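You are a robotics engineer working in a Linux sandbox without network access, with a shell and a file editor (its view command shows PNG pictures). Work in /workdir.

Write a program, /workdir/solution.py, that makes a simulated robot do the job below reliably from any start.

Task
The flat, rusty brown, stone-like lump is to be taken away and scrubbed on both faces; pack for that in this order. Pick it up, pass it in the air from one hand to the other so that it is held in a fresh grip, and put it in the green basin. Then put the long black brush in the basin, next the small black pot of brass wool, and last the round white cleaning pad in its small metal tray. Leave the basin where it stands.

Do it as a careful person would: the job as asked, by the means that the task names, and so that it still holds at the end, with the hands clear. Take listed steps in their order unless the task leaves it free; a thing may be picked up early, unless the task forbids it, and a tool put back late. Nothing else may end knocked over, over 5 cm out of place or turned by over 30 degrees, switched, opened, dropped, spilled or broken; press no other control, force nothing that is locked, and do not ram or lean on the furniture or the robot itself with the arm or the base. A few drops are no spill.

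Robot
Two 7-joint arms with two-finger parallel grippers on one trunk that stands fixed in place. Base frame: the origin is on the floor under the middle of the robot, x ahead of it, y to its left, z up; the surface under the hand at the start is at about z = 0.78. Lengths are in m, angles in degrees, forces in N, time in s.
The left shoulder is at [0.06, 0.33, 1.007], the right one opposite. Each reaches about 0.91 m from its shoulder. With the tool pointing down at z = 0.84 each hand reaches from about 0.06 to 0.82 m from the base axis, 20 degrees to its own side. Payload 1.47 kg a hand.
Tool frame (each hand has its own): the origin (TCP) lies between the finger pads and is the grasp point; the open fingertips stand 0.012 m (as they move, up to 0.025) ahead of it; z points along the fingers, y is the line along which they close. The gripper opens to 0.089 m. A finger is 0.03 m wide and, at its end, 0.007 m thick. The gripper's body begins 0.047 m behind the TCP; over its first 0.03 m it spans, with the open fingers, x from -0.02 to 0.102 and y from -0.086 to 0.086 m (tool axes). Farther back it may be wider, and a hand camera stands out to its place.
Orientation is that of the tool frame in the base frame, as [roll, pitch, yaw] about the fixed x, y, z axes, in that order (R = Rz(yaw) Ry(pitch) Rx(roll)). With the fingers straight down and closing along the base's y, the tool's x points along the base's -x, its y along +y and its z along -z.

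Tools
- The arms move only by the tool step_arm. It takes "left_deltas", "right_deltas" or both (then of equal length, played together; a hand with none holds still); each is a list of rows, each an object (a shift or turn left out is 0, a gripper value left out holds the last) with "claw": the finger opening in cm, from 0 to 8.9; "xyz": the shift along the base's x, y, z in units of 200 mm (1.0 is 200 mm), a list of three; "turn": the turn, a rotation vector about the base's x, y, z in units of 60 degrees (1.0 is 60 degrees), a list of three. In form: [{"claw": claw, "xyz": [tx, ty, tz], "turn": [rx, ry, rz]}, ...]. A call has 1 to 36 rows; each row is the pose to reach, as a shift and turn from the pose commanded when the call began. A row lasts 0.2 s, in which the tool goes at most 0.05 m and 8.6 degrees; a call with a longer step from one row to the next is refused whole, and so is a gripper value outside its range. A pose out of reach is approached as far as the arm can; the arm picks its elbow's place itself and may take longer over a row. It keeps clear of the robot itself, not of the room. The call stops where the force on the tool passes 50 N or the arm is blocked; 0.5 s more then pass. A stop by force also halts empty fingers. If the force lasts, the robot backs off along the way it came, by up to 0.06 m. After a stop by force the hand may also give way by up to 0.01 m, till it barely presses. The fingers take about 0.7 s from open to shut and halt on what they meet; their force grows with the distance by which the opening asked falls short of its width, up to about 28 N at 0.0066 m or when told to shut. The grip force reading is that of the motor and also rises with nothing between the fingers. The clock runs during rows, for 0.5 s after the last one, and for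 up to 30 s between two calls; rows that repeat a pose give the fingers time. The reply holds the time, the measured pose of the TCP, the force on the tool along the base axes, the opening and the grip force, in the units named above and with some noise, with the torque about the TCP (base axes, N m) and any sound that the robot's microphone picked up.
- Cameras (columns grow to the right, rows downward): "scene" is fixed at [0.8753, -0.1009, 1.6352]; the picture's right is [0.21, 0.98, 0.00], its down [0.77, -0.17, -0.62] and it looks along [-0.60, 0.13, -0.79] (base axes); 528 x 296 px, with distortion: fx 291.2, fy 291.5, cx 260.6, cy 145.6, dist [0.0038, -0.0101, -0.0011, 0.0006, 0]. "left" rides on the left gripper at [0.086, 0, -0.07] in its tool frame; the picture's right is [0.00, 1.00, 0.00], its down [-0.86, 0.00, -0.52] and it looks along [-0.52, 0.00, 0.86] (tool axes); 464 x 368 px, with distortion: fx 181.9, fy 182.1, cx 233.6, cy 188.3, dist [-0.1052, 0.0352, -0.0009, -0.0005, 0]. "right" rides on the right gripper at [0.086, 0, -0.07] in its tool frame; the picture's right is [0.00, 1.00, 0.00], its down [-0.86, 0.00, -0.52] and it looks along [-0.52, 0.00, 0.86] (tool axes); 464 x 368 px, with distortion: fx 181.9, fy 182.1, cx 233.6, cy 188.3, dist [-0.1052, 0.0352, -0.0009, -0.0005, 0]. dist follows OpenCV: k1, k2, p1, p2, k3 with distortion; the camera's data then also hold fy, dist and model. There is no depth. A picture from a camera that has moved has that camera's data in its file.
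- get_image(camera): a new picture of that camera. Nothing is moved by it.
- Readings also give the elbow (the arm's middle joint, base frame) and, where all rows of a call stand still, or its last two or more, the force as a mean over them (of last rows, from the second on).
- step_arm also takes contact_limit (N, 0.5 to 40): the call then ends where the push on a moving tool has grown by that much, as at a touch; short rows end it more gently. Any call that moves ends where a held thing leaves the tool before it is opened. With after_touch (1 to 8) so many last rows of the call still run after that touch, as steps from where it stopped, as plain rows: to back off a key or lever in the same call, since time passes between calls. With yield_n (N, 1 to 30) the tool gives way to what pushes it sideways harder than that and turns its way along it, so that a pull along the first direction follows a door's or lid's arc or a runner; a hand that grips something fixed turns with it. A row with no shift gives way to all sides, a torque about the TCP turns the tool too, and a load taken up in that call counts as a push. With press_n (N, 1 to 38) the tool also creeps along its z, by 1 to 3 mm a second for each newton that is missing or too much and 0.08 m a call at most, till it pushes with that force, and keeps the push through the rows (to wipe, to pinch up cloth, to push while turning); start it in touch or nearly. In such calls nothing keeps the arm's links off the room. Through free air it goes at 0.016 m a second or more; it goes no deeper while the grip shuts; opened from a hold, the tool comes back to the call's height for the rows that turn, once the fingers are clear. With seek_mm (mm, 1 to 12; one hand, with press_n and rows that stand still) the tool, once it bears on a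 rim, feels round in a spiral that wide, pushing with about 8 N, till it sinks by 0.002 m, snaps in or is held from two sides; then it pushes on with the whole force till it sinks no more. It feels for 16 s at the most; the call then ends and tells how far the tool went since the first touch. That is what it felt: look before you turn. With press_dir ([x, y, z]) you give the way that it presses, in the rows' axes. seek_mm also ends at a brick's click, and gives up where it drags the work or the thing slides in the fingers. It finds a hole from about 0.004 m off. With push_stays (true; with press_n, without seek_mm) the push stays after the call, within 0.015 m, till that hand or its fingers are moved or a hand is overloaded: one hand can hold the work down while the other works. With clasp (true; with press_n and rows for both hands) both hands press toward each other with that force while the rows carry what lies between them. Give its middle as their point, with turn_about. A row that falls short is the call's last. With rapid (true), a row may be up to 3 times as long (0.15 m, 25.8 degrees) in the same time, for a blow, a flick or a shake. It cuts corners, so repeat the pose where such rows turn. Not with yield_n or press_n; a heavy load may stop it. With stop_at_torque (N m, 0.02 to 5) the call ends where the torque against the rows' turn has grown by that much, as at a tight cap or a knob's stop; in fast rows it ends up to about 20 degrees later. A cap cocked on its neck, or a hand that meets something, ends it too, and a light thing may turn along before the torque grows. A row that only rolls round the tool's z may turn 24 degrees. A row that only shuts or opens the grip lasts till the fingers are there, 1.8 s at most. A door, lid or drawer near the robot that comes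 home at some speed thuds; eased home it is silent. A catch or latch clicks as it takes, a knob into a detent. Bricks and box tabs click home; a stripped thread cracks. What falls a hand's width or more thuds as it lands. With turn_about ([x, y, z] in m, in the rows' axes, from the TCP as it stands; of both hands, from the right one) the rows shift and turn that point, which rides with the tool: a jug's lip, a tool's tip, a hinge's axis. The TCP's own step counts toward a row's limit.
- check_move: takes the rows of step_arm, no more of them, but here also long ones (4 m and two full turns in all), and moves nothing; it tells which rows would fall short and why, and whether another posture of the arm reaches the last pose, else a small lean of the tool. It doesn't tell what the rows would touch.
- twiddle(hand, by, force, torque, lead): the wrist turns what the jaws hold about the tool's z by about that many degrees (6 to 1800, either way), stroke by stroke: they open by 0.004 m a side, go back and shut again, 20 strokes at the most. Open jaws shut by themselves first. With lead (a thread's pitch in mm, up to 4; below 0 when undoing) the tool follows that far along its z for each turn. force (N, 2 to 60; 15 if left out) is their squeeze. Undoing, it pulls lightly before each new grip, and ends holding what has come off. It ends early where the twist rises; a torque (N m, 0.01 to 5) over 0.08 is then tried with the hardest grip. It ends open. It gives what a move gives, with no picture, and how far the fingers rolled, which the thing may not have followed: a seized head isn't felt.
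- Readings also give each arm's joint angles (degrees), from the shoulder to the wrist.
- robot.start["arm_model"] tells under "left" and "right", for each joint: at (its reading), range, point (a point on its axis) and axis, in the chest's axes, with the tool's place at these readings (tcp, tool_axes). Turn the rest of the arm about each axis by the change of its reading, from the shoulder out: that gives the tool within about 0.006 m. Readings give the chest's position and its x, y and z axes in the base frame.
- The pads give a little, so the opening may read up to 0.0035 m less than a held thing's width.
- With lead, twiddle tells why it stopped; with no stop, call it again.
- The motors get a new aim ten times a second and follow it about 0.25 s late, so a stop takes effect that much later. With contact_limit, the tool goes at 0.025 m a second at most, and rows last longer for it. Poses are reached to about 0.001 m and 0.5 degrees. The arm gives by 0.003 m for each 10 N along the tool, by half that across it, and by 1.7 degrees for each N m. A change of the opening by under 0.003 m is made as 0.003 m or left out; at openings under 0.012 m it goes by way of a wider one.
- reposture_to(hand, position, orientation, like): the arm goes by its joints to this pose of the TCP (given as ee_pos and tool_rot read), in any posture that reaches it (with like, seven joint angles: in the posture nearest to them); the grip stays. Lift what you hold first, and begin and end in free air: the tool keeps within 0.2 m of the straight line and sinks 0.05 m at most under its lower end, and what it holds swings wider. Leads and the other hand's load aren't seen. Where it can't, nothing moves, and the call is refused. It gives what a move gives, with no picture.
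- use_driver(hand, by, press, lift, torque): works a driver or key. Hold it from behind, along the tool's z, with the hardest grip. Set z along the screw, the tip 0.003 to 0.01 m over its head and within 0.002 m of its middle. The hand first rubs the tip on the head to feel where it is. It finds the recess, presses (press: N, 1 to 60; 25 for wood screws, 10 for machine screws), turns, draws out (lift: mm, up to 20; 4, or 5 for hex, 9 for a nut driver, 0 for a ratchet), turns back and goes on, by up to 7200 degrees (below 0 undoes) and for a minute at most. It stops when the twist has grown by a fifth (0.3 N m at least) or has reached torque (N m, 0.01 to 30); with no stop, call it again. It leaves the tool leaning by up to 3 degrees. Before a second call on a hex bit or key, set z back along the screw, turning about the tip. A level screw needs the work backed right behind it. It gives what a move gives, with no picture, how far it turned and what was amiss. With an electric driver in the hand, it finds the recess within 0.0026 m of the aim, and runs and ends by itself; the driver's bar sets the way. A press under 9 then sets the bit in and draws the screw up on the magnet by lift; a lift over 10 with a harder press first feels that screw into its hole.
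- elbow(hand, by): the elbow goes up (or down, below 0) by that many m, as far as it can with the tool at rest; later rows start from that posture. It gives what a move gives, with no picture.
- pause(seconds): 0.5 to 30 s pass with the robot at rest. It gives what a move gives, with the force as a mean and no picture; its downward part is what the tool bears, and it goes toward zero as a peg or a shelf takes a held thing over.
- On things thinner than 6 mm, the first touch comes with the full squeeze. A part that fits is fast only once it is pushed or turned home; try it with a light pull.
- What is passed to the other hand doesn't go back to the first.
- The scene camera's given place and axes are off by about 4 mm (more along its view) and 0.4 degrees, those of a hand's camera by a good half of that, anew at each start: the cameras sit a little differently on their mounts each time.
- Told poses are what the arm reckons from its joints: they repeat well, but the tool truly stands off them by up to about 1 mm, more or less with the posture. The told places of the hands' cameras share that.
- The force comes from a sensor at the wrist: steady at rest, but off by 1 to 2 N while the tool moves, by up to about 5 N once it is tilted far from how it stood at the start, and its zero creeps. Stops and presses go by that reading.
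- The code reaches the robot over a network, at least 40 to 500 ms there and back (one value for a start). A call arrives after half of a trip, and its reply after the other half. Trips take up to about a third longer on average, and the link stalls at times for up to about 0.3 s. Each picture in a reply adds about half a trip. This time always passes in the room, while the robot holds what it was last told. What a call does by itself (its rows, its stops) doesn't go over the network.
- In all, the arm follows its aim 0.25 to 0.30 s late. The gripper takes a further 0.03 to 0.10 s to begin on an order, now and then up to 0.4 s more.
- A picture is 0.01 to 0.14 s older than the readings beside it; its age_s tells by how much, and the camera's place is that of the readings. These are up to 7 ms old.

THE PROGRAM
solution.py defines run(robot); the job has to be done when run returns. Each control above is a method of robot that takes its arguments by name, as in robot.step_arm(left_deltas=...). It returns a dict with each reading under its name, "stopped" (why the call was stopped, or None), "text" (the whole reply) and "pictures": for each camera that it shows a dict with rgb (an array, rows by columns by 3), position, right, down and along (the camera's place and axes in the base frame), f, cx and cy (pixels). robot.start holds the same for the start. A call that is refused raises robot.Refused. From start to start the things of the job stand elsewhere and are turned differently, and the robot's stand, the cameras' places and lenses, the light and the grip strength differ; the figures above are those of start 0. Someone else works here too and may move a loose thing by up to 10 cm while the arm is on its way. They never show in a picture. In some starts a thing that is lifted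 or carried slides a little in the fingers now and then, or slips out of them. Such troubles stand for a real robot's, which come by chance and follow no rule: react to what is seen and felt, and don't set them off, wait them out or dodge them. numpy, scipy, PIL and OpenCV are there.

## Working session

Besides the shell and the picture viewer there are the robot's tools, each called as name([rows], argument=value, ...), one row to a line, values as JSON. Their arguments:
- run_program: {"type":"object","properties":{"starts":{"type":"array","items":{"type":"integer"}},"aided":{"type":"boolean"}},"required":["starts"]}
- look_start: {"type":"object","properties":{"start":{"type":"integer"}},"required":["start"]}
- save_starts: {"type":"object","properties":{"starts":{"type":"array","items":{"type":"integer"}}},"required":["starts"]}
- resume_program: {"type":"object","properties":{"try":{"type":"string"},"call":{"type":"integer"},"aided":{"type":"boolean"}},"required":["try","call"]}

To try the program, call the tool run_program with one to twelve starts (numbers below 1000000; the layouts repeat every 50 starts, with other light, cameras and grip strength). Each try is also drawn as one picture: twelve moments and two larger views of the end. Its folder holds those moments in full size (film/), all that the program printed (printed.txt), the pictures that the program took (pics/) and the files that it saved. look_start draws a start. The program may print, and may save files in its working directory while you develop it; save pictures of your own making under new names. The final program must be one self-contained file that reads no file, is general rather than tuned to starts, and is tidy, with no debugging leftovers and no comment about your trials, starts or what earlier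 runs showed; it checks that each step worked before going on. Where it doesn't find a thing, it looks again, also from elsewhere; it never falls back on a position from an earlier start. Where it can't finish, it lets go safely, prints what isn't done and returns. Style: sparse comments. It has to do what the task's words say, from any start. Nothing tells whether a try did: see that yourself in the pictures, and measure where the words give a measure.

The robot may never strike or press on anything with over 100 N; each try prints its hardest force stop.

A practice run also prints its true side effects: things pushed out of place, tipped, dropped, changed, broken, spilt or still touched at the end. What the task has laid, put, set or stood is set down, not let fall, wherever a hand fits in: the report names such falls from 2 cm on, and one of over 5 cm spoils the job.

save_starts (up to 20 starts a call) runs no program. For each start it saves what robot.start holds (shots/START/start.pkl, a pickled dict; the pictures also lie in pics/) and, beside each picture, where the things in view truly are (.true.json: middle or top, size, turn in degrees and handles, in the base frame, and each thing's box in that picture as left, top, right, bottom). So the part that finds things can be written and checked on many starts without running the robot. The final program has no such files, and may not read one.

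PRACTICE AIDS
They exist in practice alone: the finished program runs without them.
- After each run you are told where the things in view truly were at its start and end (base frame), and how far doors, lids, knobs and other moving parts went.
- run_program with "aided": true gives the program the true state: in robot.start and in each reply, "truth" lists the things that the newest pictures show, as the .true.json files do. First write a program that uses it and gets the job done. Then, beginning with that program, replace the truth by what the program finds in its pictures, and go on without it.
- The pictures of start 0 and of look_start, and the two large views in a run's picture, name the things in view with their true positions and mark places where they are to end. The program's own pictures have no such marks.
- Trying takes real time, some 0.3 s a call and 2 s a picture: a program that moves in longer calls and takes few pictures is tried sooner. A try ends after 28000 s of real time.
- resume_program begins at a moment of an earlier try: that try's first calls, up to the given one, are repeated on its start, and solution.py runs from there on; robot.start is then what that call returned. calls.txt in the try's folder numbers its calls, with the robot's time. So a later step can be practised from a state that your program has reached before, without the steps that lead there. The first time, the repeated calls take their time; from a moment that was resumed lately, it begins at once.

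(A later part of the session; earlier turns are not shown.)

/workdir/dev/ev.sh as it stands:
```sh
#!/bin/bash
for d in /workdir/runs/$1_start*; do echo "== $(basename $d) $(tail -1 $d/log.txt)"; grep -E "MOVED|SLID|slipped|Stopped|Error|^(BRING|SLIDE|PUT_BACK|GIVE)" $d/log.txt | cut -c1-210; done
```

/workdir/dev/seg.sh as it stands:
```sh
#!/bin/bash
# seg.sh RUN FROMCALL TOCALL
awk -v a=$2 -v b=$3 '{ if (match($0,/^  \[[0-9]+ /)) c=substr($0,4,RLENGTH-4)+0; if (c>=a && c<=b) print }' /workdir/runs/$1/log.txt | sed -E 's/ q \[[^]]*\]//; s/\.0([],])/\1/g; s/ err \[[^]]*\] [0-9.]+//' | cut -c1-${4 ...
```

run_program(starts=[359,350,351,352,353,356,357,358,360,362,364,365], aided=true)

```text
start 359: the program ran to its end; ended at 286 s after 121 calls; force stops 0; side effects: none; picture: runs/031_start359/film.png
truly, at the start (base frame, m): rusty scrap iron lump middle [0.245, -0.182, 0.792], turned -9.0 degrees; basin top [0.34, 0.08, 0.784], turned 90.0 degrees; flux brush middle [0.629, -0.038, 0.789], turned 91.0 degrees; brass wool tip cleaner middle [0.643, 0.089, 0.795], turned 179.0 degrees; alcohol pad middle [0.831, 0.081, 0.787], turned 19.0 degrees; basin middle [0.34, 0.08, 0.833], turned 90.0 degrees; soldering iron middle [0.573, 0.18, 0.825], turned -180.0 degrees; soldering station middle [0.544, 0.33, 0.83], turned 90.0 degrees; soldering iron stand middle [0.58, 0.18, 0.807], turned 90.0 degrees; lid middle [0.52, -0.12, 0.798], turned 90.0 degrees; solder reel middle [0.566, -0.022, 0.794], turned 70.0 degrees; insulating tape middle [0.5, -0.215, 0.789], turned 90.0 degrees; rosin tin middle [0.52, -0.12, 0.79], turned 90.0 degrees
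truly, at the end (base frame, m): rusty scrap iron lump middle [0.337, 0.031, 0.796], turned 156.0 degrees; basin top [0.34, 0.08, 0.784], turned 90.0 degrees; flux brush middle [0.297, 0.094, 0.793], turned 68.0 degrees; brass wool tip cleaner middle [0.375, 0.12, 0.799], turned 129.0 degrees; alcohol pad middle [0.408, 0.051, 0.791], turned 27.0 degrees; soldering station plug middle [0.52, 0.603, 0.88], turned 0.0 degrees; cross screwdriver middle [0.23, -0.5, 0.795], turned 90.0 degrees; soldering station cord middle [0.514, 0.51, 0.794]; soldering station middle [0.544, 0.33, 0.83], turned 90.0 degrees; anode cap middle [0.545, -0.495, 0.787], turned 90.0 degrees; tube neck board middle [0.535, -0.331, 0.789], turned 90.0 degrees; degaussing lead middle [0.599, -0.606, 0.8]; temperature dial middle [0.618, 0.348, 0.813], turned to 0.0 degrees (shut 0.0, open 270.0); bench power supply plug middle [0.68, 0.603, 0.88], turned 0.0 degrees; insulating tape middle [0.5, -0.215, 0.789], turned 90.0 degrees
truly, parts that move: temperature dial turns from 0 (shut) to 270 (open) degrees: 0 at the start, 0 to 0 on the way, 0 at the end; soldering station switch turns from -12 (shut) to 12 (open) degrees: -12 at the start, -12 to -12 on the way, -12 at the end; lighter lever slides from 0 (shut) to 3 (open) mm: -0 at the start, -0 to -0 on the way, -0 at the end
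All four things are in the basin.
cpu 11 s pics 27 calls 121

start 350: the program ran to its end; ended at 251 s after 111 calls; force stops 0; side effects: none; picture: runs/031_start350/film.png
truly, at the start (base frame, m): rusty scrap iron lump middle [0.31, -0.211, 0.792], turned -61.0 degrees; basin top [0.34, 0.13, 0.784], turned 90.0 degrees; flux brush middle [0.62, -0.015, 0.789], turned 94.0 degrees; brass wool tip cleaner middle [0.54, 0.13, 0.795], turned 90.0 degrees; alcohol pad middle [0.616, 0.123, 0.787], turned 86.0 degrees; basin middle [0.34, 0.13, 0.833], turned 90.0 degrees; insulating tape middle [0.5, -0.165, 0.789], turned 90.0 degrees; lid middle [0.52, -0.07, 0.798], turned 90.0 degrees; rosin tin middle [0.52, -0.07, 0.79], turned 90.0 degrees; tube neck board middle [0.535, -0.281, 0.789], turned 90.0 degrees; solder reel middle [0.566, 0.028, 0.794], turned 70.0 degrees; soldering station middle [0.544, 0.38, 0.83], turned 90.0 degrees
truly, at the end (base frame, m): rusty scrap iron lump middle [0.343, 0.083, 0.796], turned -144.0 degrees; basin top [0.34, 0.13, 0.784], turned 90.0 degrees; flux brush middle [0.289, 0.134, 0.793], turned 84.0 degrees; brass wool tip cleaner middle [0.342, 0.179, 0.799], turned 85.0 degrees; alcohol pad middle [0.41, 0.137, 0.791], turned -59.0 degrees; cross screwdriver middle [0.23, -0.45, 0.795], turned 90.0 degrees; soldering station plug middle [0.52, 0.653, 0.88], turned 0.0 degrees; soldering station middle [0.544, 0.38, 0.83], turned 90.0 degrees; soldering station cord middle [0.514, 0.56, 0.794]; anode cap middle [0.545, -0.445, 0.787], turned 90.0 degrees; degaussing lead middle [0.599, -0.556, 0.8]; tube screw middle [0.571, -0.682, 0.837], turned 99.0 degrees; temperature dial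 middle [0.618, 0.398, 0.813], turned to 0.0 degrees (shut 0.0, open 270.0); tube neck board middle [0.535, -0.281, 0.789], turned 90.0 degrees; soldering station switch middle [0.611, 0.344, 0.814], turned to -12.0 degrees (shut -12.0, open 12.0); basin middle [0.34, 0.13, 0.833], turned 90.0 degrees
truly, parts that move: temperature dial turns from 0 (shut) to 270 (open) degrees: 0 at the start, 0 to 0 on the way, 0 at the end; soldering station switch turns from -12 (shut) to 12 (open) degrees: -12 at the start, -12 to -12 on the way, -12 at the end; lighter lever slides from 0 (shut) to 3 (open) mm: -0 at the start, -0 to -0 on the way, -0 at the end
All four things are in the basin.
cpu 9 s pics 24 calls 111

start 351: the program ran to its end; ended at 362 s after 142 calls; force stops 0; side effects: none; picture: runs/031_start351/film.png
truly, at the start (base frame, m): rusty scrap iron lump middle [0.38, -0.234, 0.792], turned -173.0 degrees; basin top [0.34, 0.13, 0.784], turned 90.0 degrees; flux brush middle [0.62, -0.015, 0.789], turned 94.0 degrees; brass wool tip cleaner middle [0.54, 0.13, 0.795], turned 90.0 degrees; alcohol pad middle [0.649, 0.125, 0.787], turned -25.0 degrees; basin middle [0.34, 0.13, 0.833], turned 90.0 degrees; soldering station middle [0.544, 0.38, 0.83], turned 90.0 degrees; soldering iron middle [0.573, 0.23, 0.825], turned -180.0 degrees; insulating tape middle [0.5, -0.165, 0.789], turned 90.0 degrees; lid middle [0.52, -0.07, 0.798], turned 90.0 degrees; rosin tin middle [0.52, -0.07, 0.79], turned 90.0 degrees; soldering iron stand middle [0.58, 0.23, 0.807], turned 90.0 degrees; soldering station switch middle [0.611, 0.344, 0.814], turned to -12.0 degrees (shut -12.0, open 12.0); tube neck board middle [0.535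, -0.281, 0.789], turned 90.0 degrees; temperature dial middle [0.619, 0.398, 0.813], turned to 0.0 degrees (shut 0.0, open 270.0); solder reel middle [0.566, 0.027, 0.794], turned 70.0 degrees
truly, at the end (base frame, m): rusty scrap iron lump middle [0.338, 0.08, 0.796], turned 31.0 degrees; basin top [0.34, 0.13, 0.784], turned 90.0 degrees; flux brush middle [0.286, 0.14, 0.793], turned 84.0 degrees; brass wool tip cleaner middle [0.342, 0.179, 0.799], turned 59.0 degrees; alcohol pad middle [0.406, 0.142, 0.791], turned 168.0 degrees; cross screwdriver middle [0.23, -0.45, 0.795], turned 90.0 degrees; soldering station plug middle [0.52, 0.653, 0.88], turned 0.0 degrees; soldering station middle [0.544, 0.38, 0.83], turned 90.0 degrees; soldering station cord middle [0.514, 0.56, 0.794]; anode cap middle [0.545, -0.445, 0.787], turned 90.0 degrees; temperature dial middle [0.619, 0.398, 0.813], turned to 0.0 degrees (shut 0.0, open 270.0); tube neck board middle [0.535, -0.281, 0.789], turned 90.0 degrees; soldering station switch middle [0.611, 0.344, 0.814], turned to -12.0 degrees (shut -12.0, open 12.0); basin middle [0.34, 0.13, 0.833], turned 90.0 degrees
truly, parts that move: soldering station switch turns from -12 (shut) to 12 (open) degrees: -12 at the start, -12 to -12 on the way, -12 at the end; temperature dial turns from 0 (shut) to 270 (open) degrees: 0 at the start, 0 to 0 on the way, 0 at the end; lighter lever slides from 0 (shut) to 3 (open) mm: -0 at the start, -0 to -0 on the way, -0 at the end
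the pot of brass wool slipped from the left hand; fetching it again
the cleaning pad slipped from the left hand; fetching it again
All four things are in the basin.
cpu 11 s pics 30 calls 142

start 352: the program ran to its end; ended at 280 s after 117 calls; force stops 0; side effects: none; picture: runs/031_start352/film.png
truly, at the start (base frame, m): rusty scrap iron lump middle [0.29, -0.208, 0.792], turned 68.0 degrees; basin top [0.34, 0.13, 0.784], turned 90.0 degrees; flux brush middle [0.62, -0.015, 0.789], turned 94.0 degrees; brass wool tip cleaner middle [0.54, 0.13, 0.795], turned 90.0 degrees; alcohol pad middle [0.64, 0.127, 0.787], turned 41.0 degrees; basin middle [0.34, 0.13, 0.833], turned 90.0 degrees; insulating tape middle [0.5, -0.165, 0.789], turned 90.0 degrees; lid middle [0.52, -0.07, 0.798], turned 90.0 degrees; rosin tin middle [0.52, -0.07, 0.79], turned 90.0 degrees
truly, at the end (base frame, m): rusty scrap iron lump middle [0.343, 0.082, 0.796], turned -142.0 degrees; basin top [0.34, 0.13, 0.784], turned 90.0 degrees; flux brush middle [0.289, 0.13, 0.793], turned 85.0 degrees; brass wool tip cleaner middle [0.338, 0.178, 0.799], turned 63.0 degrees; alcohol pad middle [0.409, 0.145, 0.791], turned -75.0 degrees; cross screwdriver middle [0.23, -0.45, 0.795], turned 90.0 degrees; soldering station middle [0.544, 0.38, 0.83], turned 90.0 degrees; soldering station cord middle [0.514, 0.56, 0.794]; anode cap middle [0.545, -0.445, 0.787], turned 90.0 degrees; degaussing lead middle [0.599, -0.556, 0.8]; tube neck board middle [0.535, -0.281, 0.789], turned 90.0 degrees; basin middle [0.34, 0.13, 0.833], turned 90.0 degrees
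truly, parts that move: soldering station switch turns from -12 (shut) to 12 (open) degrees: -12 at the start, -12 to -12 on the way, -12 at the end; lighter lever slides from 0 (shut) to 3 (open) mm: -0 at the start, -0 to -0 on the way, -0 at the end; temperature dial turns from 0 (shut) to 270 (open) degrees: 0 at the start, 0 to 0 on the way, 0 at the end
All four things are in the basin.
cpu 10 s pics 26 calls 117

start 353: the program ran to its end; ended at 271 s after 110 calls; force stops 0; side effects: none; picture: runs/031_start353/film.png
truly, at the start (base frame, m): rusty scrap iron lump middle [0.295, -0.236, 0.792], turned 25.0 degrees; basin top [0.34, 0.13, 0.784], turned 90.0 degrees; flux brush middle [0.62, -0.015, 0.789], turned 94.0 degrees; brass wool tip cleaner middle [0.54, 0.13, 0.795], turned 90.0 degrees; alcohol pad middle [0.642, 0.141, 0.787], turned -15.0 degrees; basin middle [0.34, 0.13, 0.833], turned 90.0 degrees; soldering iron middle [0.573, 0.23, 0.825], turned -180.0 degrees; soldering station middle [0.544, 0.38, 0.83], turned 90.0 degrees; soldering iron stand middle [0.58, 0.23, 0.807], turned 90.0 degrees; solder reel middle [0.566, 0.027, 0.794], turned 70.0 degrees; lid middle [0.52, -0.07, 0.798], turned 90.0 degrees; insulating tape middle [0.5, -0.165, 0.789], turned 90.0 degrees; rosin tin middle [0.52, -0.07, 0.79], turned 90.0 degrees; soldering station switch middle [0.611, 0.344, 0.814], turned to -12.0 degrees (shut -12.0, open 12.0)
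truly, at the end (base frame, m): rusty scrap iron lump middle [0.345, 0.084, 0.796], turned -142.0 degrees; basin top [0.34, 0.13, 0.784], turned 90.0 degrees; flux brush middle [0.289, 0.133, 0.793], turned 84.0 degrees; brass wool tip cleaner middle [0.346, 0.178, 0.799], turned 34.0 degrees; alcohol pad middle [0.408, 0.142, 0.791], turned -141.0 degrees; cross screwdriver middle [0.23, -0.45, 0.795], turned 90.0 degrees; soldering station plug middle [0.52, 0.653, 0.88], turned 0.0 degrees; soldering station middle [0.544, 0.38, 0.83], turned 90.0 degrees; soldering station cord middle [0.514, 0.56, 0.794]; anode cap middle [0.545, -0.445, 0.787], turned 90.0 degrees; temperature dial middle [0.619, 0.398, 0.813], turned to 0.0 degrees (shut 0.0, open 270.0); tube neck board middle [0.535, -0.281, 0.789], turned 90.0 degrees; soldering station switch middle [0.611, 0.344, 0.814], turned to -12.0 degrees (shut -12.0, open 12.0); basin middle [0.34, 0.13, 0.833], turned 90.0 degrees
truly, parts that move: soldering station switch turns from -12 (shut) to 12 (open) degrees: -12 at the start, -12 to -12 on the way, -12 at the end; temperature dial turns from 0 (shut) to 270 (open) degrees: 0 at the start, 0 to 0 on the way, 0 at the end
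All four things are in the basin.
cpu 9 s pics 24 calls 110

start 356: the program ran to its end; ended at 270 s after 113 calls; force stops 0; side effects: none; picture: runs/031_start356/film.png
truly, at the start (base frame, m): rusty scrap iron lump middle [0.352, -0.345, 0.792], turned -56.0 degrees; basin top [0.34, 0.13, 0.784], turned 90.0 degrees; flux brush middle [0.62, -0.015, 0.789], turned 94.0 degrees; brass wool tip cleaner middle [0.54, 0.13, 0.795], turned 90.0 degrees; alcohol pad middle [0.625, 0.14, 0.787], turned 90.0 degrees; basin middle [0.34, 0.13, 0.833], turned 90.0 degrees; soldering iron middle [0.573, 0.23, 0.825], turned -180.0 degrees; soldering station middle [0.544, 0.38, 0.83], turned 90.0 degrees; soldering iron stand middle [0.58, 0.23, 0.807], turned 90.0 degrees; solder reel middle [0.566, 0.028, 0.794], turned 70.0 degrees; lid middle [0.52, -0.07, 0.798], turned 90.0 degrees; insulating tape middle [0.5, -0.165, 0.789], turned 90.0 degrees; rosin tin middle [0.52, -0.07, 0.79], turned 90.0 degrees; tube neck board middle [0.535, -0.281, 0.789], turned 90.0 degrees
truly, at the end (base frame, m): rusty scrap iron lump middle [0.341, 0.081, 0.796], turned -144.0 degrees; basin top [0.34, 0.13, 0.784], turned 90.0 degrees; flux brush middle [0.289, 0.135, 0.793], turned 84.0 degrees; brass wool tip cleaner middle [0.341, 0.179, 0.799], turned 76.0 degrees; alcohol pad middle [0.409, 0.142, 0.791], turned -15.0 degrees; cross screwdriver middle [0.23, -0.45, 0.795], turned 90.0 degrees; soldering station plug middle [0.52, 0.653, 0.88], turned 0.0 degrees; soldering station middle [0.544, 0.38, 0.83], turned 90.0 degrees; soldering station cord middle [0.514, 0.56, 0.794]; anode cap middle [0.545, -0.445, 0.787], turned 90.0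 degrees; temperature dial middle [0.618, 0.398, 0.813], turned to 0.0 degrees (shut 0.0, open 270.0); tube neck board middle [0.535, -0.281, 0.789], turned 90.0 degrees; basin middle [0.34, 0.13, 0.833], turned 90.0 degrees
truly, parts that move: temperature dial turns from 0 (shut) to 270 (open) degrees: 0 at the start, 0 to 0 on the way, 0 at the end; soldering station switch turns from -12 (shut) to 12 (open) degrees: -12 at the start, -12 to -12 on the way, -12 at the end; lighter lever slides from 0 (shut) to 3 (open) mm: -0 at the start, -0 to -0 on the way, -0 at the end
All four things are in the basin.
cpu 10 s pics 25 calls 113

start 357: the program ran to its end; ended at 276 s after 115 calls; force stops 0; side effects: none; picture: runs/031_start357/film.png
truly, at the start (base frame, m): rusty scrap iron lump middle [0.287, -0.108, 0.792], turned -60.0 degrees; basin top [0.34, 0.18, 0.784], turned 90.0 degrees; flux brush middle [0.62, 0.035, 0.789], turned 94.0 degrees; brass wool tip cleaner middle [0.54, 0.18, 0.795], turned 90.0 degrees; alcohol pad middle [0.649, 0.163, 0.787], turned 93.0 degrees; basin middle [0.34, 0.18, 0.833], turned 90.0 degrees; soldering iron middle [0.573, 0.28, 0.825], turned -180.0 degrees; soldering station middle [0.544, 0.43, 0.83], turned 90.0 degrees; soldering iron stand middle [0.58, 0.28, 0.807], turned 90.0 degrees; lid middle [0.52, -0.02, 0.798], turned 90.0 degrees; insulating tape middle [0.5, -0.115, 0.789], turned 90.0 degrees; rosin tin middle [0.52, -0.02, 0.79], turned 90.0 degrees; solder reel middle [0.566, 0.077, 0.794], turned 70.0 degrees; temperature dial middle [0.619, 0.448, 0.813], turned to 0.0 degrees (shut 0.0, open 270.0); tube neck board middle [0.535, -0.231, 0.789], turned 90.0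 degrees
truly, at the end (base frame, m): rusty scrap iron lump middle [0.343, 0.126, 0.796], turned -144.0 degrees; basin top [0.34, 0.18, 0.784], turned 90.0 degrees; flux brush middle [0.291, 0.187, 0.793], turned 82.0 degrees; brass wool tip cleaner middle [0.346, 0.228, 0.799], turned 77.0 degrees; alcohol pad middle [0.412, 0.19, 0.791], turned -56.0 degrees; cross screwdriver middle [0.23, -0.4, 0.795], turned 90.0 degrees; soldering station middle [0.544, 0.43, 0.83], turned 90.0 degrees; soldering station plug middle [0.52, 0.703, 0.88], turned 0.0 degrees; soldering station cord middle [0.514, 0.61, 0.794]; anode cap middle [0.545, -0.395, 0.787], turned 90.0 degrees; basin middle [0.34, 0.18, 0.833], turned 90.0 degrees; temperature dial middle [0.619, 0.448, 0.813], turned to 0.0 degrees (shut 0.0, open 270.0); soldering iron middle [0.573, 0.28, 0.825], turned -180.0 degrees; tube neck board middle [0.535, -0.231, 0.789], turned 90.0 degrees
truly, parts that move: temperature dial turns from 0 (shut) to 270 (open) degrees: 0 at the start, 0 to 0 on the way, 0 at the end; lighter lever slides from 0 (shut) to 3 (open) mm: -0 at the start, -0 to -0 on the way, -0 at the end; soldering station switch turns from -12 (shut) to 12 (open) degrees: -12 at the start, -12 to -12 on the way, -12 at the end
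All four things are in the basin.
cpu 9 s pics 25 calls 115

start 358: the program ran to its end; ended at 260 s after 112 calls; force stops 0; side effects: none; picture: runs/031_start358/film.png
truly, at the start (base frame, m): rusty scrap iron lump middle [0.316, -0.242, 0.792], turned -24.0 degrees; basin top [0.34, 0.18, 0.784], turned 90.0 degrees; flux brush middle [0.62, 0.035, 0.789], turned 94.0 degrees; brass wool tip cleaner middle [0.54, 0.18, 0.795], turned 90.0 degrees; alcohol pad middle [0.663, 0.184, 0.787], turned -69.0 degrees; basin middle [0.34, 0.18, 0.833], turned 90.0 degrees; insulating tape middle [0.5, -0.115, 0.789], turned 90.0 degrees; lid middle [0.52, -0.02, 0.798], turned 90.0 degrees; soldering iron middle [0.573, 0.28, 0.825], turned -180.0 degrees; soldering station middle [0.544, 0.43, 0.83], turned 90.0 degrees; tube neck board middle [0.535, -0.231, 0.789], turned 90.0 degrees; rosin tin middle [0.52, -0.02, 0.79], turned 90.0 degrees; soldering iron stand middle [0.58, 0.28, 0.807], turned 90.0 degrees; soldering station switch middle [0.611, 0.394, 0.814], turned to -12.0 degrees (shut -12.0, open 12.0); solder reel middle [0.566, 0.077, 0.794], turned 70.0 degrees; temperature dial middle [0.619, 0.448, 0.813], turned to 0.0 degrees (shut 0.0, open 270.0)
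truly, at the end (base frame, m): rusty scrap iron lump middle [0.344, 0.131, 0.796], turned -145.0 degrees; basin top [0.34, 0.18, 0.784], turned 90.0 degrees; flux brush middle [0.289, 0.189, 0.793], turned 82.0 degrees; brass wool tip cleaner middle [0.343, 0.229, 0.799], turned 81.0 degrees; alcohol pad middle [0.41, 0.192, 0.791], turned 132.0 degrees; cross screwdriver middle [0.23, -0.4, 0.795], turned 90.0 degrees; soldering station middle [0.544, 0.43, 0.83], turned 90.0 degrees; soldering station plug middle [0.52, 0.703, 0.88], turned 0.0 degrees; soldering station cord middle [0.514, 0.61, 0.794]; anode cap middle [0.545, -0.395, 0.787], turned 90.0 degrees; tube screw middle [0.57, -0.632, 0.837], turned 99.0 degrees; basin middle [0.34, 0.18, 0.833], turned 90.0 degrees; degaussing lead middle [0.599, -0.506, 0.8]; temperature dial middle [0.619, 0.448, 0.813], turned to 0.0 degrees (shut 0.0, open 270.0); soldering station switch middle [0.611, 0.394, 0.814], turned to -12.0 degrees (shut -12.0, open 12.0); soldering iron middle [0.573, 0.28, 0.825], turned -180.0 degrees
truly, parts that move: soldering station switch turns from -12 (shut) to 12 (open) degrees: -12 at the start, -12 to -12 on the way, -12 at the end; temperature dial turns from 0 (shut) to 270 (open) degrees: 0 at the start, 0 to 0 on the way, 0 at the end
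All four things are in the basin.
cpu 9 s pics 24 calls 112

start 360: the program ran to its end; ended at 245 s after 110 calls; force stops 0; side effects: none; picture: runs/031_start360/film.png
truly, at the start (base frame, m): rusty scrap iron lump middle [0.374, -0.065, 0.792], turned -87.0 degrees; basin top [0.34, 0.18, 0.784], turned 90.0 degrees; flux brush middle [0.62, 0.035, 0.789], turned 94.0 degrees; brass wool tip cleaner middle [0.54, 0.18, 0.795], turned 90.0 degrees; alcohol pad middle [0.625, 0.19, 0.787], turned 90.0 degrees; basin middle [0.34, 0.18, 0.833], turned 90.0 degrees; lid middle [0.52, -0.02, 0.798], turned 90.0 degrees; insulating tape middle [0.5, -0.115, 0.789], turned 90.0 degrees; rosin tin middle [0.52, -0.02, 0.79], turned 90.0 degrees; tube neck board middle [0.535, -0.231, 0.789], turned 90.0 degrees; solder reel middle [0.566, 0.078, 0.794], turned 70.0 degrees
truly, at the end (base frame, m): rusty scrap iron lump middle [0.344, 0.132, 0.796], turned -144.0 degrees; basin top [0.34, 0.18, 0.784], turned 90.0 degrees; flux brush middle [0.289, 0.19, 0.793], turned 82.0 degrees; brass wool tip cleaner middle [0.341, 0.229, 0.799], turned 62.0 degrees; alcohol pad middle [0.409, 0.192, 0.791], turned -28.0 degrees; cross screwdriver middle [0.23, -0.4, 0.795], turned 90.0 degrees; soldering station middle [0.544, 0.43, 0.83], turned 90.0 degrees; soldering station plug middle [0.52, 0.703, 0.88], turned 0.0 degrees; soldering station cord middle [0.514, 0.61, 0.794]; anode cap middle [0.545, -0.395, 0.787], turned 90.0 degrees; basin middle [0.34, 0.18, 0.833], turned 90.0 degrees; temperature dial middle [0.618, 0.448, 0.813], turned to 0.0 degrees (shut 0.0, open 270.0); soldering station switch middle [0.611, 0.394,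 0.814], turned to -12.0 degrees (shut -12.0, open 12.0); soldering iron middle [0.573, 0.28, 0.825], turned -180.0 degrees; tube neck board middle [0.535, -0.231, 0.789], turned 90.0 degrees
truly, parts that move: temperature dial turns from 0 (shut) to 270 (open) degrees: 0 at the start, 0 to 0 on the way, 0 at the end; soldering station switch turns from -12 (shut) to 12 (open) degrees: -12 at the start, -12 to -12 on the way, -12 at the end
All four things are in the basin.
cpu 9 s pics 24 calls 110

start 362: the program ran to its end; ended at 272 s after 118 calls; force stops 0; side effects: none; picture: runs/031_start362/film.png
truly, at the start (base frame, m): rusty scrap iron lump middle [0.359, -0.138, 0.792], turned 159.0 degrees; basin top [0.34, 0.18, 0.784], turned 90.0 degrees; flux brush middle [0.62, 0.035, 0.789], turned 94.0 degrees; brass wool tip cleaner middle [0.54, 0.18, 0.795], turned 90.0 degrees; alcohol pad middle [0.625, 0.19, 0.787], turned 90.0 degrees; lid middle [0.52, -0.02, 0.798], turned 90.0 degrees; insulating tape middle [0.5, -0.115, 0.789], turned 90.0 degrees; rosin tin middle [0.52, -0.02, 0.79], turned 90.0 degrees; basin middle [0.34, 0.18, 0.833], turned 90.0 degrees; solder reel middle [0.566, 0.078, 0.794], turned 70.0 degrees; tube neck board middle [0.535, -0.231, 0.789], turned 90.0 degrees
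truly, at the end (base frame, m): rusty scrap iron lump middle [0.342, 0.128, 0.796], turned 29.0 degrees; basin top [0.34, 0.18, 0.784], turned 90.0 degrees; flux brush middle [0.289, 0.19, 0.793], turned 82.0 degrees; brass wool tip cleaner middle [0.342, 0.229, 0.799], turned 42.0 degrees; alcohol pad middle [0.409, 0.194, 0.791], turned -28.0 degrees; cross screwdriver middle [0.23, -0.4, 0.795], turned 90.0 degrees; soldering station middle [0.544, 0.43, 0.83], turned 90.0 degrees; soldering station plug middle [0.52, 0.703, 0.88], turned 0.0 degrees; soldering station cord middle [0.514, 0.61, 0.794]; anode cap middle [0.545, -0.395, 0.787], turned 90.0 degrees; basin middle [0.34, 0.18, 0.833], turned 90.0 degrees; temperature dial middle [0.618, 0.448, 0.813], turned to 0.0 degrees (shut 0.0, open 270.0); soldering station switch middle [0.611, 0.394, 0.814], turned to -12.0 degrees (shut -12.0, open 12.0); soldering iron middle [0.573, 0.28, 0.825], turned -180.0 degrees; tube neck board middle [0.535, -0.231, 0.789], turned 90.0 degrees
truly, parts that move: temperature dial turns from 0 (shut) to 270 (open) degrees: 0 at the start, 0 to 0 on the way, 0 at the end; soldering station switch turns from -12 (shut) to 12 (open) degrees: -12 at the start, -12 to -12 on the way, -12 at the end
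All four things are in the basin.
cpu 10 s pics 27 calls 118

start 364: the program ran to its end; ended at 276 s after 111 calls; force stops 0; side effects: none; picture: runs/031_start364/film.png
truly, at the start (base frame, m): rusty scrap iron lump middle [0.295, -0.17, 0.792], turned -28.0 degrees; basin top [0.34, 0.13, 0.784], turned 90.0 degrees; flux brush middle [0.62, -0.015, 0.789], turned 94.0 degrees; brass wool tip cleaner middle [0.54, 0.13, 0.795], turned 90.0 degrees; alcohol pad middle [0.624, 0.123, 0.787], turned 24.0 degrees; basin middle [0.34, 0.13, 0.833], turned 90.0 degrees; soldering iron middle [0.573, 0.23, 0.825], turned -180.0 degrees; soldering station middle [0.544, 0.38, 0.83], turned 90.0 degrees; soldering iron stand middle [0.58, 0.23, 0.807], turned 90.0 degrees; solder reel middle [0.566, 0.028, 0.794], turned 70.0 degrees; soldering station switch middle [0.611, 0.344, 0.814], turned to -12.0 degrees (shut -12.0, open 12.0); lid middle [0.52, -0.07, 0.798], turned 90.0 degrees; insulating tape middle [0.5, -0.165, 0.789], turned 90.0 degrees; rosin tin middle [0.52, -0.07, 0.79], turned 90.0 degrees
truly, at the end (base frame, m): rusty scrap iron lump middle [0.343, 0.084, 0.796], turned -142.0 degrees; basin top [0.34, 0.13, 0.784], turned 90.0 degrees; flux brush middle [0.289, 0.135, 0.793], turned 84.0 degrees; brass wool tip cleaner middle [0.343, 0.18, 0.799], turned 75.0 degrees; alcohol pad middle [0.41, 0.142, 0.791], turned -122.0 degrees; cross screwdriver middle [0.23, -0.45, 0.795], turned 90.0 degrees; soldering station plug middle [0.52, 0.653, 0.88], turned 0.0 degrees; soldering station middle [0.544, 0.38, 0.83], turned 90.0 degrees; soldering station cord middle [0.514, 0.56, 0.794]; anode cap middle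 [0.545, -0.445, 0.787], turned 90.0 degrees; degaussing lead middle [0.599, -0.556, 0.8]; tube screw middle [0.571, -0.682, 0.837], turned 99.0 degrees; temperature dial middle [0.618, 0.398, 0.813], turned to 0.0 degrees (shut 0.0, open 270.0); tube neck board middle [0.535, -0.281, 0.789], turned 90.0 degrees; soldering station switch middle [0.611, 0.344, 0.814], turned to -12.0 degrees (shut -12.0, open 12.0); basin middle [0.34, 0.13, 0.833], turned 90.0 degrees
truly, parts that move: soldering station switch turns from -12 (shut) to 12 (open) degrees: -12 at the start, -12 to -12 on the way, -12 at the end; temperature dial turns from 0 (shut) to 270 (open) degrees: 0 at the start, 0 to 0 on the way, 0 at the end
All four things are in the basin.
cpu 9 s pics 24 calls 111

start 365: the program ran to its end; ended at 257 s after 113 calls; force stops 0; side effects: none; picture: runs/031_start365/film.png
truly, at the start (base frame, m): rusty scrap iron lump middle [0.234, -0.221, 0.792], turned 132.0 degrees; basin top [0.34, 0.13, 0.784], turned 90.0 degrees; flux brush middle [0.62, -0.015, 0.789], turned 94.0 degrees; brass wool tip cleaner middle [0.54, 0.13, 0.795], turned 90.0 degrees; alcohol pad middle [0.635, 0.138, 0.787], turned -121.0 degrees; basin middle [0.34, 0.13, 0.833], turned 90.0 degrees; soldering station middle [0.544, 0.38, 0.83], turned 90.0 degrees; soldering iron middle [0.573, 0.23, 0.825], turned -180.0 degrees; soldering iron stand middle [0.58, 0.23, 0.807], turned 90.0 degrees; soldering station switch middle [0.611, 0.344, 0.814], turned to -12.0 degrees (shut -12.0, open 12.0); temperature dial middle [0.619, 0.398, 0.813], turned to 0.0 degrees (shut 0.0, open 270.0); lid middle [0.52, -0.07, 0.798], turned 90.0 degrees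; insulating tape middle [0.5, -0.165, 0.789], turned 90.0 degrees; solder reel middle [0.566, 0.027, 0.794], turned 70.0 degrees; rosin tin middle [0.52, -0.07, 0.79], turned 90.0 degrees
truly, at the end (base frame, m): rusty scrap iron lump middle [0.341, 0.08, 0.796], turned 33.0 degrees; basin top [0.34, 0.13, 0.784], turned 90.0 degrees; flux brush middle [0.287, 0.134, 0.793], turned 84.0 degrees; brass wool tip cleaner middle [0.346, 0.179, 0.799], turned 34.0 degrees; alcohol pad middle [0.407, 0.146, 0.791], turned 114.0 degrees; cross screwdriver middle [0.23, -0.45, 0.795], turned 90.0 degrees; soldering station plug middle [0.52, 0.653, 0.88], turned 0.0 degrees; soldering station middle [0.544, 0.38, 0.83], turned 90.0 degrees; soldering station cord middle [0.514, 0.56, 0.794]; anode cap middle [0.545, -0.445, 0.787], turned 90.0 degrees; degaussing lead middle [0.599, -0.556, 0.8]; temperature dial middle [0.619, 0.398, 0.813], turned to 0.0 degrees (shut 0.0, open 270.0); tube neck board middle [0.535, -0.281, 0.789], turned 90.0 degrees; soldering station switch middle [0.611, 0.344, 0.814], turned to -12.0 degrees (shut -12.0, open 12.0); basin middle [0.34, 0.13, 0.833], turned 90.0 degrees
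truly, parts that move: soldering station switch turns from -12 (shut) to 12 (open) degrees: -12 at the start, -12 to -12 on the way, -12 at the end; temperature dial turns from 0 (shut) to 270 (open) degrees: 0 at the start, 0 to 0 on the way, 0 at the end
All four things are in the basin.
cpu 10 s pics 25 calls 113
```

```bash
cd /workdir/dev; ./ev.sh 031 | grep -v "neck board\|battery" | cut -c1-220; ./seg.sh 031_start351 75 142 170 | grep -v "^  pic"
```

```text
== 031_start350 cpu 9 s pics 24 calls 111
== 031_start351 cpu 11 s pics 30 calls 142
the pot of brass wool slipped from the left hand; fetching it again
the cleaning pad slipped from the left hand; fetching it again
  SLID call 132 t 324-330 left cleaning pad [1.0, -0.0, 17.0] -> [-1.0, -0.0, 14.0] tilt 0 -> 0 z 0.92 w 0.0545 
== 031_start352 cpu 10 s pics 26 calls 117
  MOVED call 52 flux brush [0.62, -0.015, 0.789] -> [0.63, 0.013, 0.789] d 0.030 yaw 94.0 -> 93.0 tilt 0
== 031_start353 cpu 9 s pics 24 calls 110
  SLID call 101 t 238-246 left cleaning pad [-2.0, -1.0, 16.0] -> [-0.0, 1.0, 16.0] tilt 0 -> 0 z 0.918 w 0.0556 
== 031_start356 cpu 10 s pics 25 calls 113
== 031_start357 cpu 9 s pics 25 calls 115
  SLID call 34 t 76-80 left rusty lump [-1.0, -0.0, 11.0] -> [-1.0, -0.0, 17.0] tilt 14 -> 42 z 0.954 w 0.0237 
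== 031_start358 cpu 9 s pics 24 calls 112
== 031_start359 cpu 11 s pics 27 calls 121
  MOVED call 75 brass wool tip cleaner [0.643, 0.089, 0.795] -> [0.555, 0.052, 0.795] d 0.095 yaw 179.0 -> 170.0 tilt 0
== 031_start360 cpu 9 s pics 24 calls 110
  SLID call 19 t 38-42 right rusty lump [-7.0, -0.0, 9.0] -> [-6.0, -0.0, 12.0] tilt 0 -> 14 z 0.94 w 0.0809 
== 031_start362 cpu 10 s pics 27 calls 118
  MOVED call 11 rusty scrap iron lump [0.359, -0.138, 0.792] -> [0.395, -0.082, 0.792] d 0.067 yaw 159.0 -> 158.0 tilt 0
== 031_start364 cpu 9 s pics 24 calls 111
== 031_start365 cpu 10 s pics 25 calls 113
  [76 201s] l [0.541, 0.128, 0.842] [0, 0, 20]  w 0.086 F [-0.5, 0.2, 0.3] IN [0, -2, 47] tilt 0 yaw 70 
  [77 205s] l [0.541, 0.128, 0.812] [0, 0, 20] T w 0.086 F [-0.3, 0, 0.4] IN [-1, -2, 17] tilt 0 yaw 70 
  squeeze left 0.0673 25.8 [-0.6, -0.2, 0.5]
the pot of brass wool slipped from the left hand; fetching it again
  [81 212s] l [0.541, 0.127, 0.935] [-0, -0, 20]  w 0.0 F [-0.1, 0.1, 0]  
PICK pot of brass wool
  [83 218s] l [0.492, 0.148, 1.023] [20, -9, -23]  w 0.0887 F [0, 0.1, 0.4]  
  find pot of brass wool pic 17 score 1.00 [0.54, 0.126] ang 0 roll 0.0 ERR [-1.9, -1.6] yaw -94.0 tilt 0
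  grip ('left', [0.54, 0.126, 0.812], [0, -0, -20], False)
  [85 221s] l [0.54, 0.126, 0.935] [0, -0, -20]  w 0.0887 F [-0.1, 0.4, 0.1]  
  find pot of brass wool pic 18 score 0.99 [0.542, 0.127] ang 0 roll 0.0 ERR [0.1, -0.6] yaw -94.0 tilt 0
  grip ('left', [0.542, 0.127, 0.812], [0, 0, 0], False)
CLOSE_ON pot of brass wool
  [88 226s] l [0.542, 0.127, 0.935] [0, 0, 0]  w 0.0855 F [-0.3, 0.2, 0.2]  
  [89 231s] l [0.542, 0.127, 0.852] [0, 0, 0] T w 0.0855 F [0.2, 0.2, 0.3] IN [0, -1, 58] tilt 0 yaw 94 
  find pot of brass wool pic 19 score 0.97 [0.542, 0.126] ang 0 roll 0.0 ERR [0.1, -1.6] yaw -94.0 tilt 0
  [91 234s] l [0.542, 0.126, 0.842] [0, 0, 0]  w 0.0855 F [-0.2, 0.1, 0] IN [-0, -2, 46] tilt 0 yaw 94 
  [92 238s] l [0.542, 0.126, 0.812] [0, 0, 0] T w 0.0855 F [-0.3, 0.1, 0] IN [-1, -1, 18] tilt 0 yaw 94 
  squeeze left 0.0673 26.3 [-0.7, -0.4, 0.1]
  [95 243s] l [0.542, 0.127, 0.935] [0, -0, -0]  w 0.0673 F [-0.1, 0.1, -1.6] IN [-0, -0, 17] tilt 0 yaw 95 
PUT_IN_BASIN pot of brass wool
  place [0.343, 0.178, 0.816] [-0, 0, -36] rel [0.004, 0.048] room 0.01
  [96 248s] l [0.343, 0.178, 0.935] [-0, 0, -36]  w 0.0673 F [0, 0.5, -1.4] IN [-1, -1, 17] tilt 1 yaw 95 
  follow False
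  [98 250s] l [0.343, 0.178, 0.935] [-0, 0, -36]  w 0.0673 F [-0.3, 0.5, -1.3] IN [-1, -0, 17] tilt 0 yaw 95 
  [99 255s] l [0.343, 0.178, 0.862] [-0, 0, -36] T w 0.0673 F [-0.2, 0, -1.5] IN [-1, -1, 17] tilt 0 yaw 94 
  [100 260s] l [0.343, 0.178, 0.804] [-0, 0, -36] T w 0.0673 F [0, 0, -1.2] IN [-1, -1, 17] tilt 0 yaw 94 stopped in row 19 (left hand): the force on the tool changed by 
  [102 263s] l [0.343, 0.178, 0.935] [-0, 0, -35]  w 0.0755 F [-0.4, 0.1, 0.4]  
  [103 266s] l [0.322, 0.142, 1.02] [0, 0, -36]  w 0.0755 F [-0.3, 0.3, -0.2]  
  basin [0.338, 0.13] [-2, 0] taken cm2 107.8
  gained True 40.2
PACK cleaning pad
PICK cleaning pad
  find cleaning pad pic 22 score 1.00 [0.656, 0.126] ang 0 roll 0.0 ERR [7.5, 0.5] yaw 25.0 tilt 0
  grip ('left', [0.656, 0.126, 0.802], [0, -0, -20], False)
  [106 271s] l [0.656, 0.126, 0.935] [0, -0, -20]  w 0.0755 F [-0.2, 0.5, -0.1]  
  find cleaning pad pic 23 score 1.00 [0.648, 0.124] ang 0 roll 0.0 ERR [-0.5, -0.5] yaw 25.0 tilt 0
  grip ('left', [0.648, 0.124, 0.802], [0, -0, -10], False)
CLOSE_ON cleaning pad
  [109 275s] l [0.648, 0.124, 0.935] [0, -0, -10]  w 0.0695 F [-0.4, 0, -0.2]  
  [110 280s] l [0.648, 0.124, 0.842] [0, -0, -10] T w 0.0695 F [-0.3, 0.2, 0] IN [1, -0, 55] tilt 0 yaw -15 
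  find cleaning pad pic 24 score 1.00 [0.648, 0.124] ang 0 roll 0.0 ERR [-0.5, -1.5] yaw 25.0 tilt 0
  [112 283s] l [0.648, 0.124, 0.832] [0, -0, -10]  w 0.0695 F [-0.3, 0.2, 0] IN [1, -2, 46] tilt 0 yaw -15 
  [113 287s] l [0.648, 0.124, 0.802] [0, -0, -10] T w 0.0695 F [-0.2, 0.3, 0.1] IN [-0, -1, 15] tilt 0 yaw -15 
  squeeze left 0.0555 26.1 [-0.4, 0.1, 2.5]
the cleaning pad slipped from the left hand; fetching it again
  [117 294s] l [0.649, 0.124, 0.935] [-0, 0, -10]  w 0.0 F [-0.5, 0, 0]  
PICK cleaning pad
  [119 299s] l [0.599, 0.141, 1.023] [21, -7, -19]  w 0.0887 F [-0.4, 0.2, -0.1]  
  find cleaning pad pic 25 score 1.00 [0.648, 0.122] ang 0 roll 0.0 ERR [0.2, -0.5] yaw 48.0 tilt 0
  grip ('left', [0.648, 0.122, 0.802], [0, -0, -20], False)
  [121 302s] l [0.648, 0.122, 0.935] [0, -0, -20]  w 0.0887 F [-0.8, 0.3, -0.2]  
  find cleaning pad pic 26 score 1.00 [0.647, 0.122] ang 0 roll 0.0 ERR [-0.8, -0.5] yaw 48.0 tilt 0
  grip ('left', [0.647, 0.122, 0.802], [0, -0, -20], False)
CLOSE_ON cleaning pad
  [124 306s] l [0.647, 0.122, 0.935] [0, -0, -20]  w 0.0695 F [-0.9, 0.1, 0]  
  [125 312s] l [0.647, 0.122, 0.842] [0, -0, -20] T w 0.0695 F [-0.7, 0.4, -0.1] IN [1, -1, 55] tilt 0 yaw -28 
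  find cleaning pad pic 27 score 1.00 [0.647, 0.122] ang 0 roll 0.0 ERR [-0.8, -1.5] yaw 48.0 tilt 0
  find cleaning pad pic 27 score 0.47 [0.649, 0.122] ang 0 roll 180 ERR [1.2, -1.5] yaw 48.0 tilt 0
  [127 314s] l [0.647, 0.122, 0.832] [0, -0, -20]  w 0.0695 F [-0.7, 0.3, -0.1] IN [1, -2, 45] tilt 0 yaw -28 
  [128 318s] l [0.647, 0.122, 0.802] [0, -0, -20] T w 0.0695 F [-0.5, 0.3, -0.1] IN [0, -1, 15] tilt 0 yaw -28 
  squeeze left 0.0548 24.8 [0.7, 0.8, 2.6]
  [131 324s] l [0.648, 0.122, 0.935] [-0, -0, -20]  w 0.0548 F [-0.2, 0, -0.7] IN [1, -0, 17] tilt 0 yaw -28 
PUT_IN_BASIN cleaning pad
  place [0.406, 0.142, 0.806] [0, -0, -166] rel [0.068, 0.012] room 0.009
  SLID call 132 t 324-330 left cleaning pad [1, -0, 17] -> [-1, -0, 14] tilt 0 -> 0 z 0.92 w 0.0545 
  [133 334s] l [0.406, 0.142, 0.935] [0, -0, -166]  w 0.0545 F [-0.5, 0.5, -0.7] IN [-1, -0, 14] tilt 0 yaw -27 
  follow False
  [135 337s] l [0.406, 0.142, 0.935] [0, -0, -166]  w 0.0545 F [-0.1, 0.3, -0.8] IN [-1, -0, 14] tilt 0 yaw -27 
  [136 342s] l [0.406, 0.142, 0.851] [0, -0, -166] T w 0.0545 F [-0.2, 0.3, -0.5] IN [-1, 0, 13] tilt 0 yaw -27 
  [137 347s] l [0.406, 0.142, 0.794] [0, -0, -166] T w 0.0545 F [-0.1, 0.9, 0.3] IN [-1, 0, 14] tilt 0 yaw -27 stopped in row 19 (left hand): the force on the tool change
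  [139 351s] l [0.406, 0.142, 0.935] [-0, -0, -166]  w 0.0625 F [-0.1, 0.2, -0.6]  
  [140 357s] l [0.322, 0.142, 1.02] [0, 0, -36]  w 0.0625 F [-0.3, 0.5, -0.4]  
  basin [0.34, 0.132] [0, 2] taken cm2 132.16
  gained True 26.3
  [142 361s] l [0.32, 0.47, 1.1] [0, 0, 28]  w 0.0625 F [0.1, 0.6, -0.4]  
All four things are in the basin.
cpu 11 s pics 30 calls 142
```

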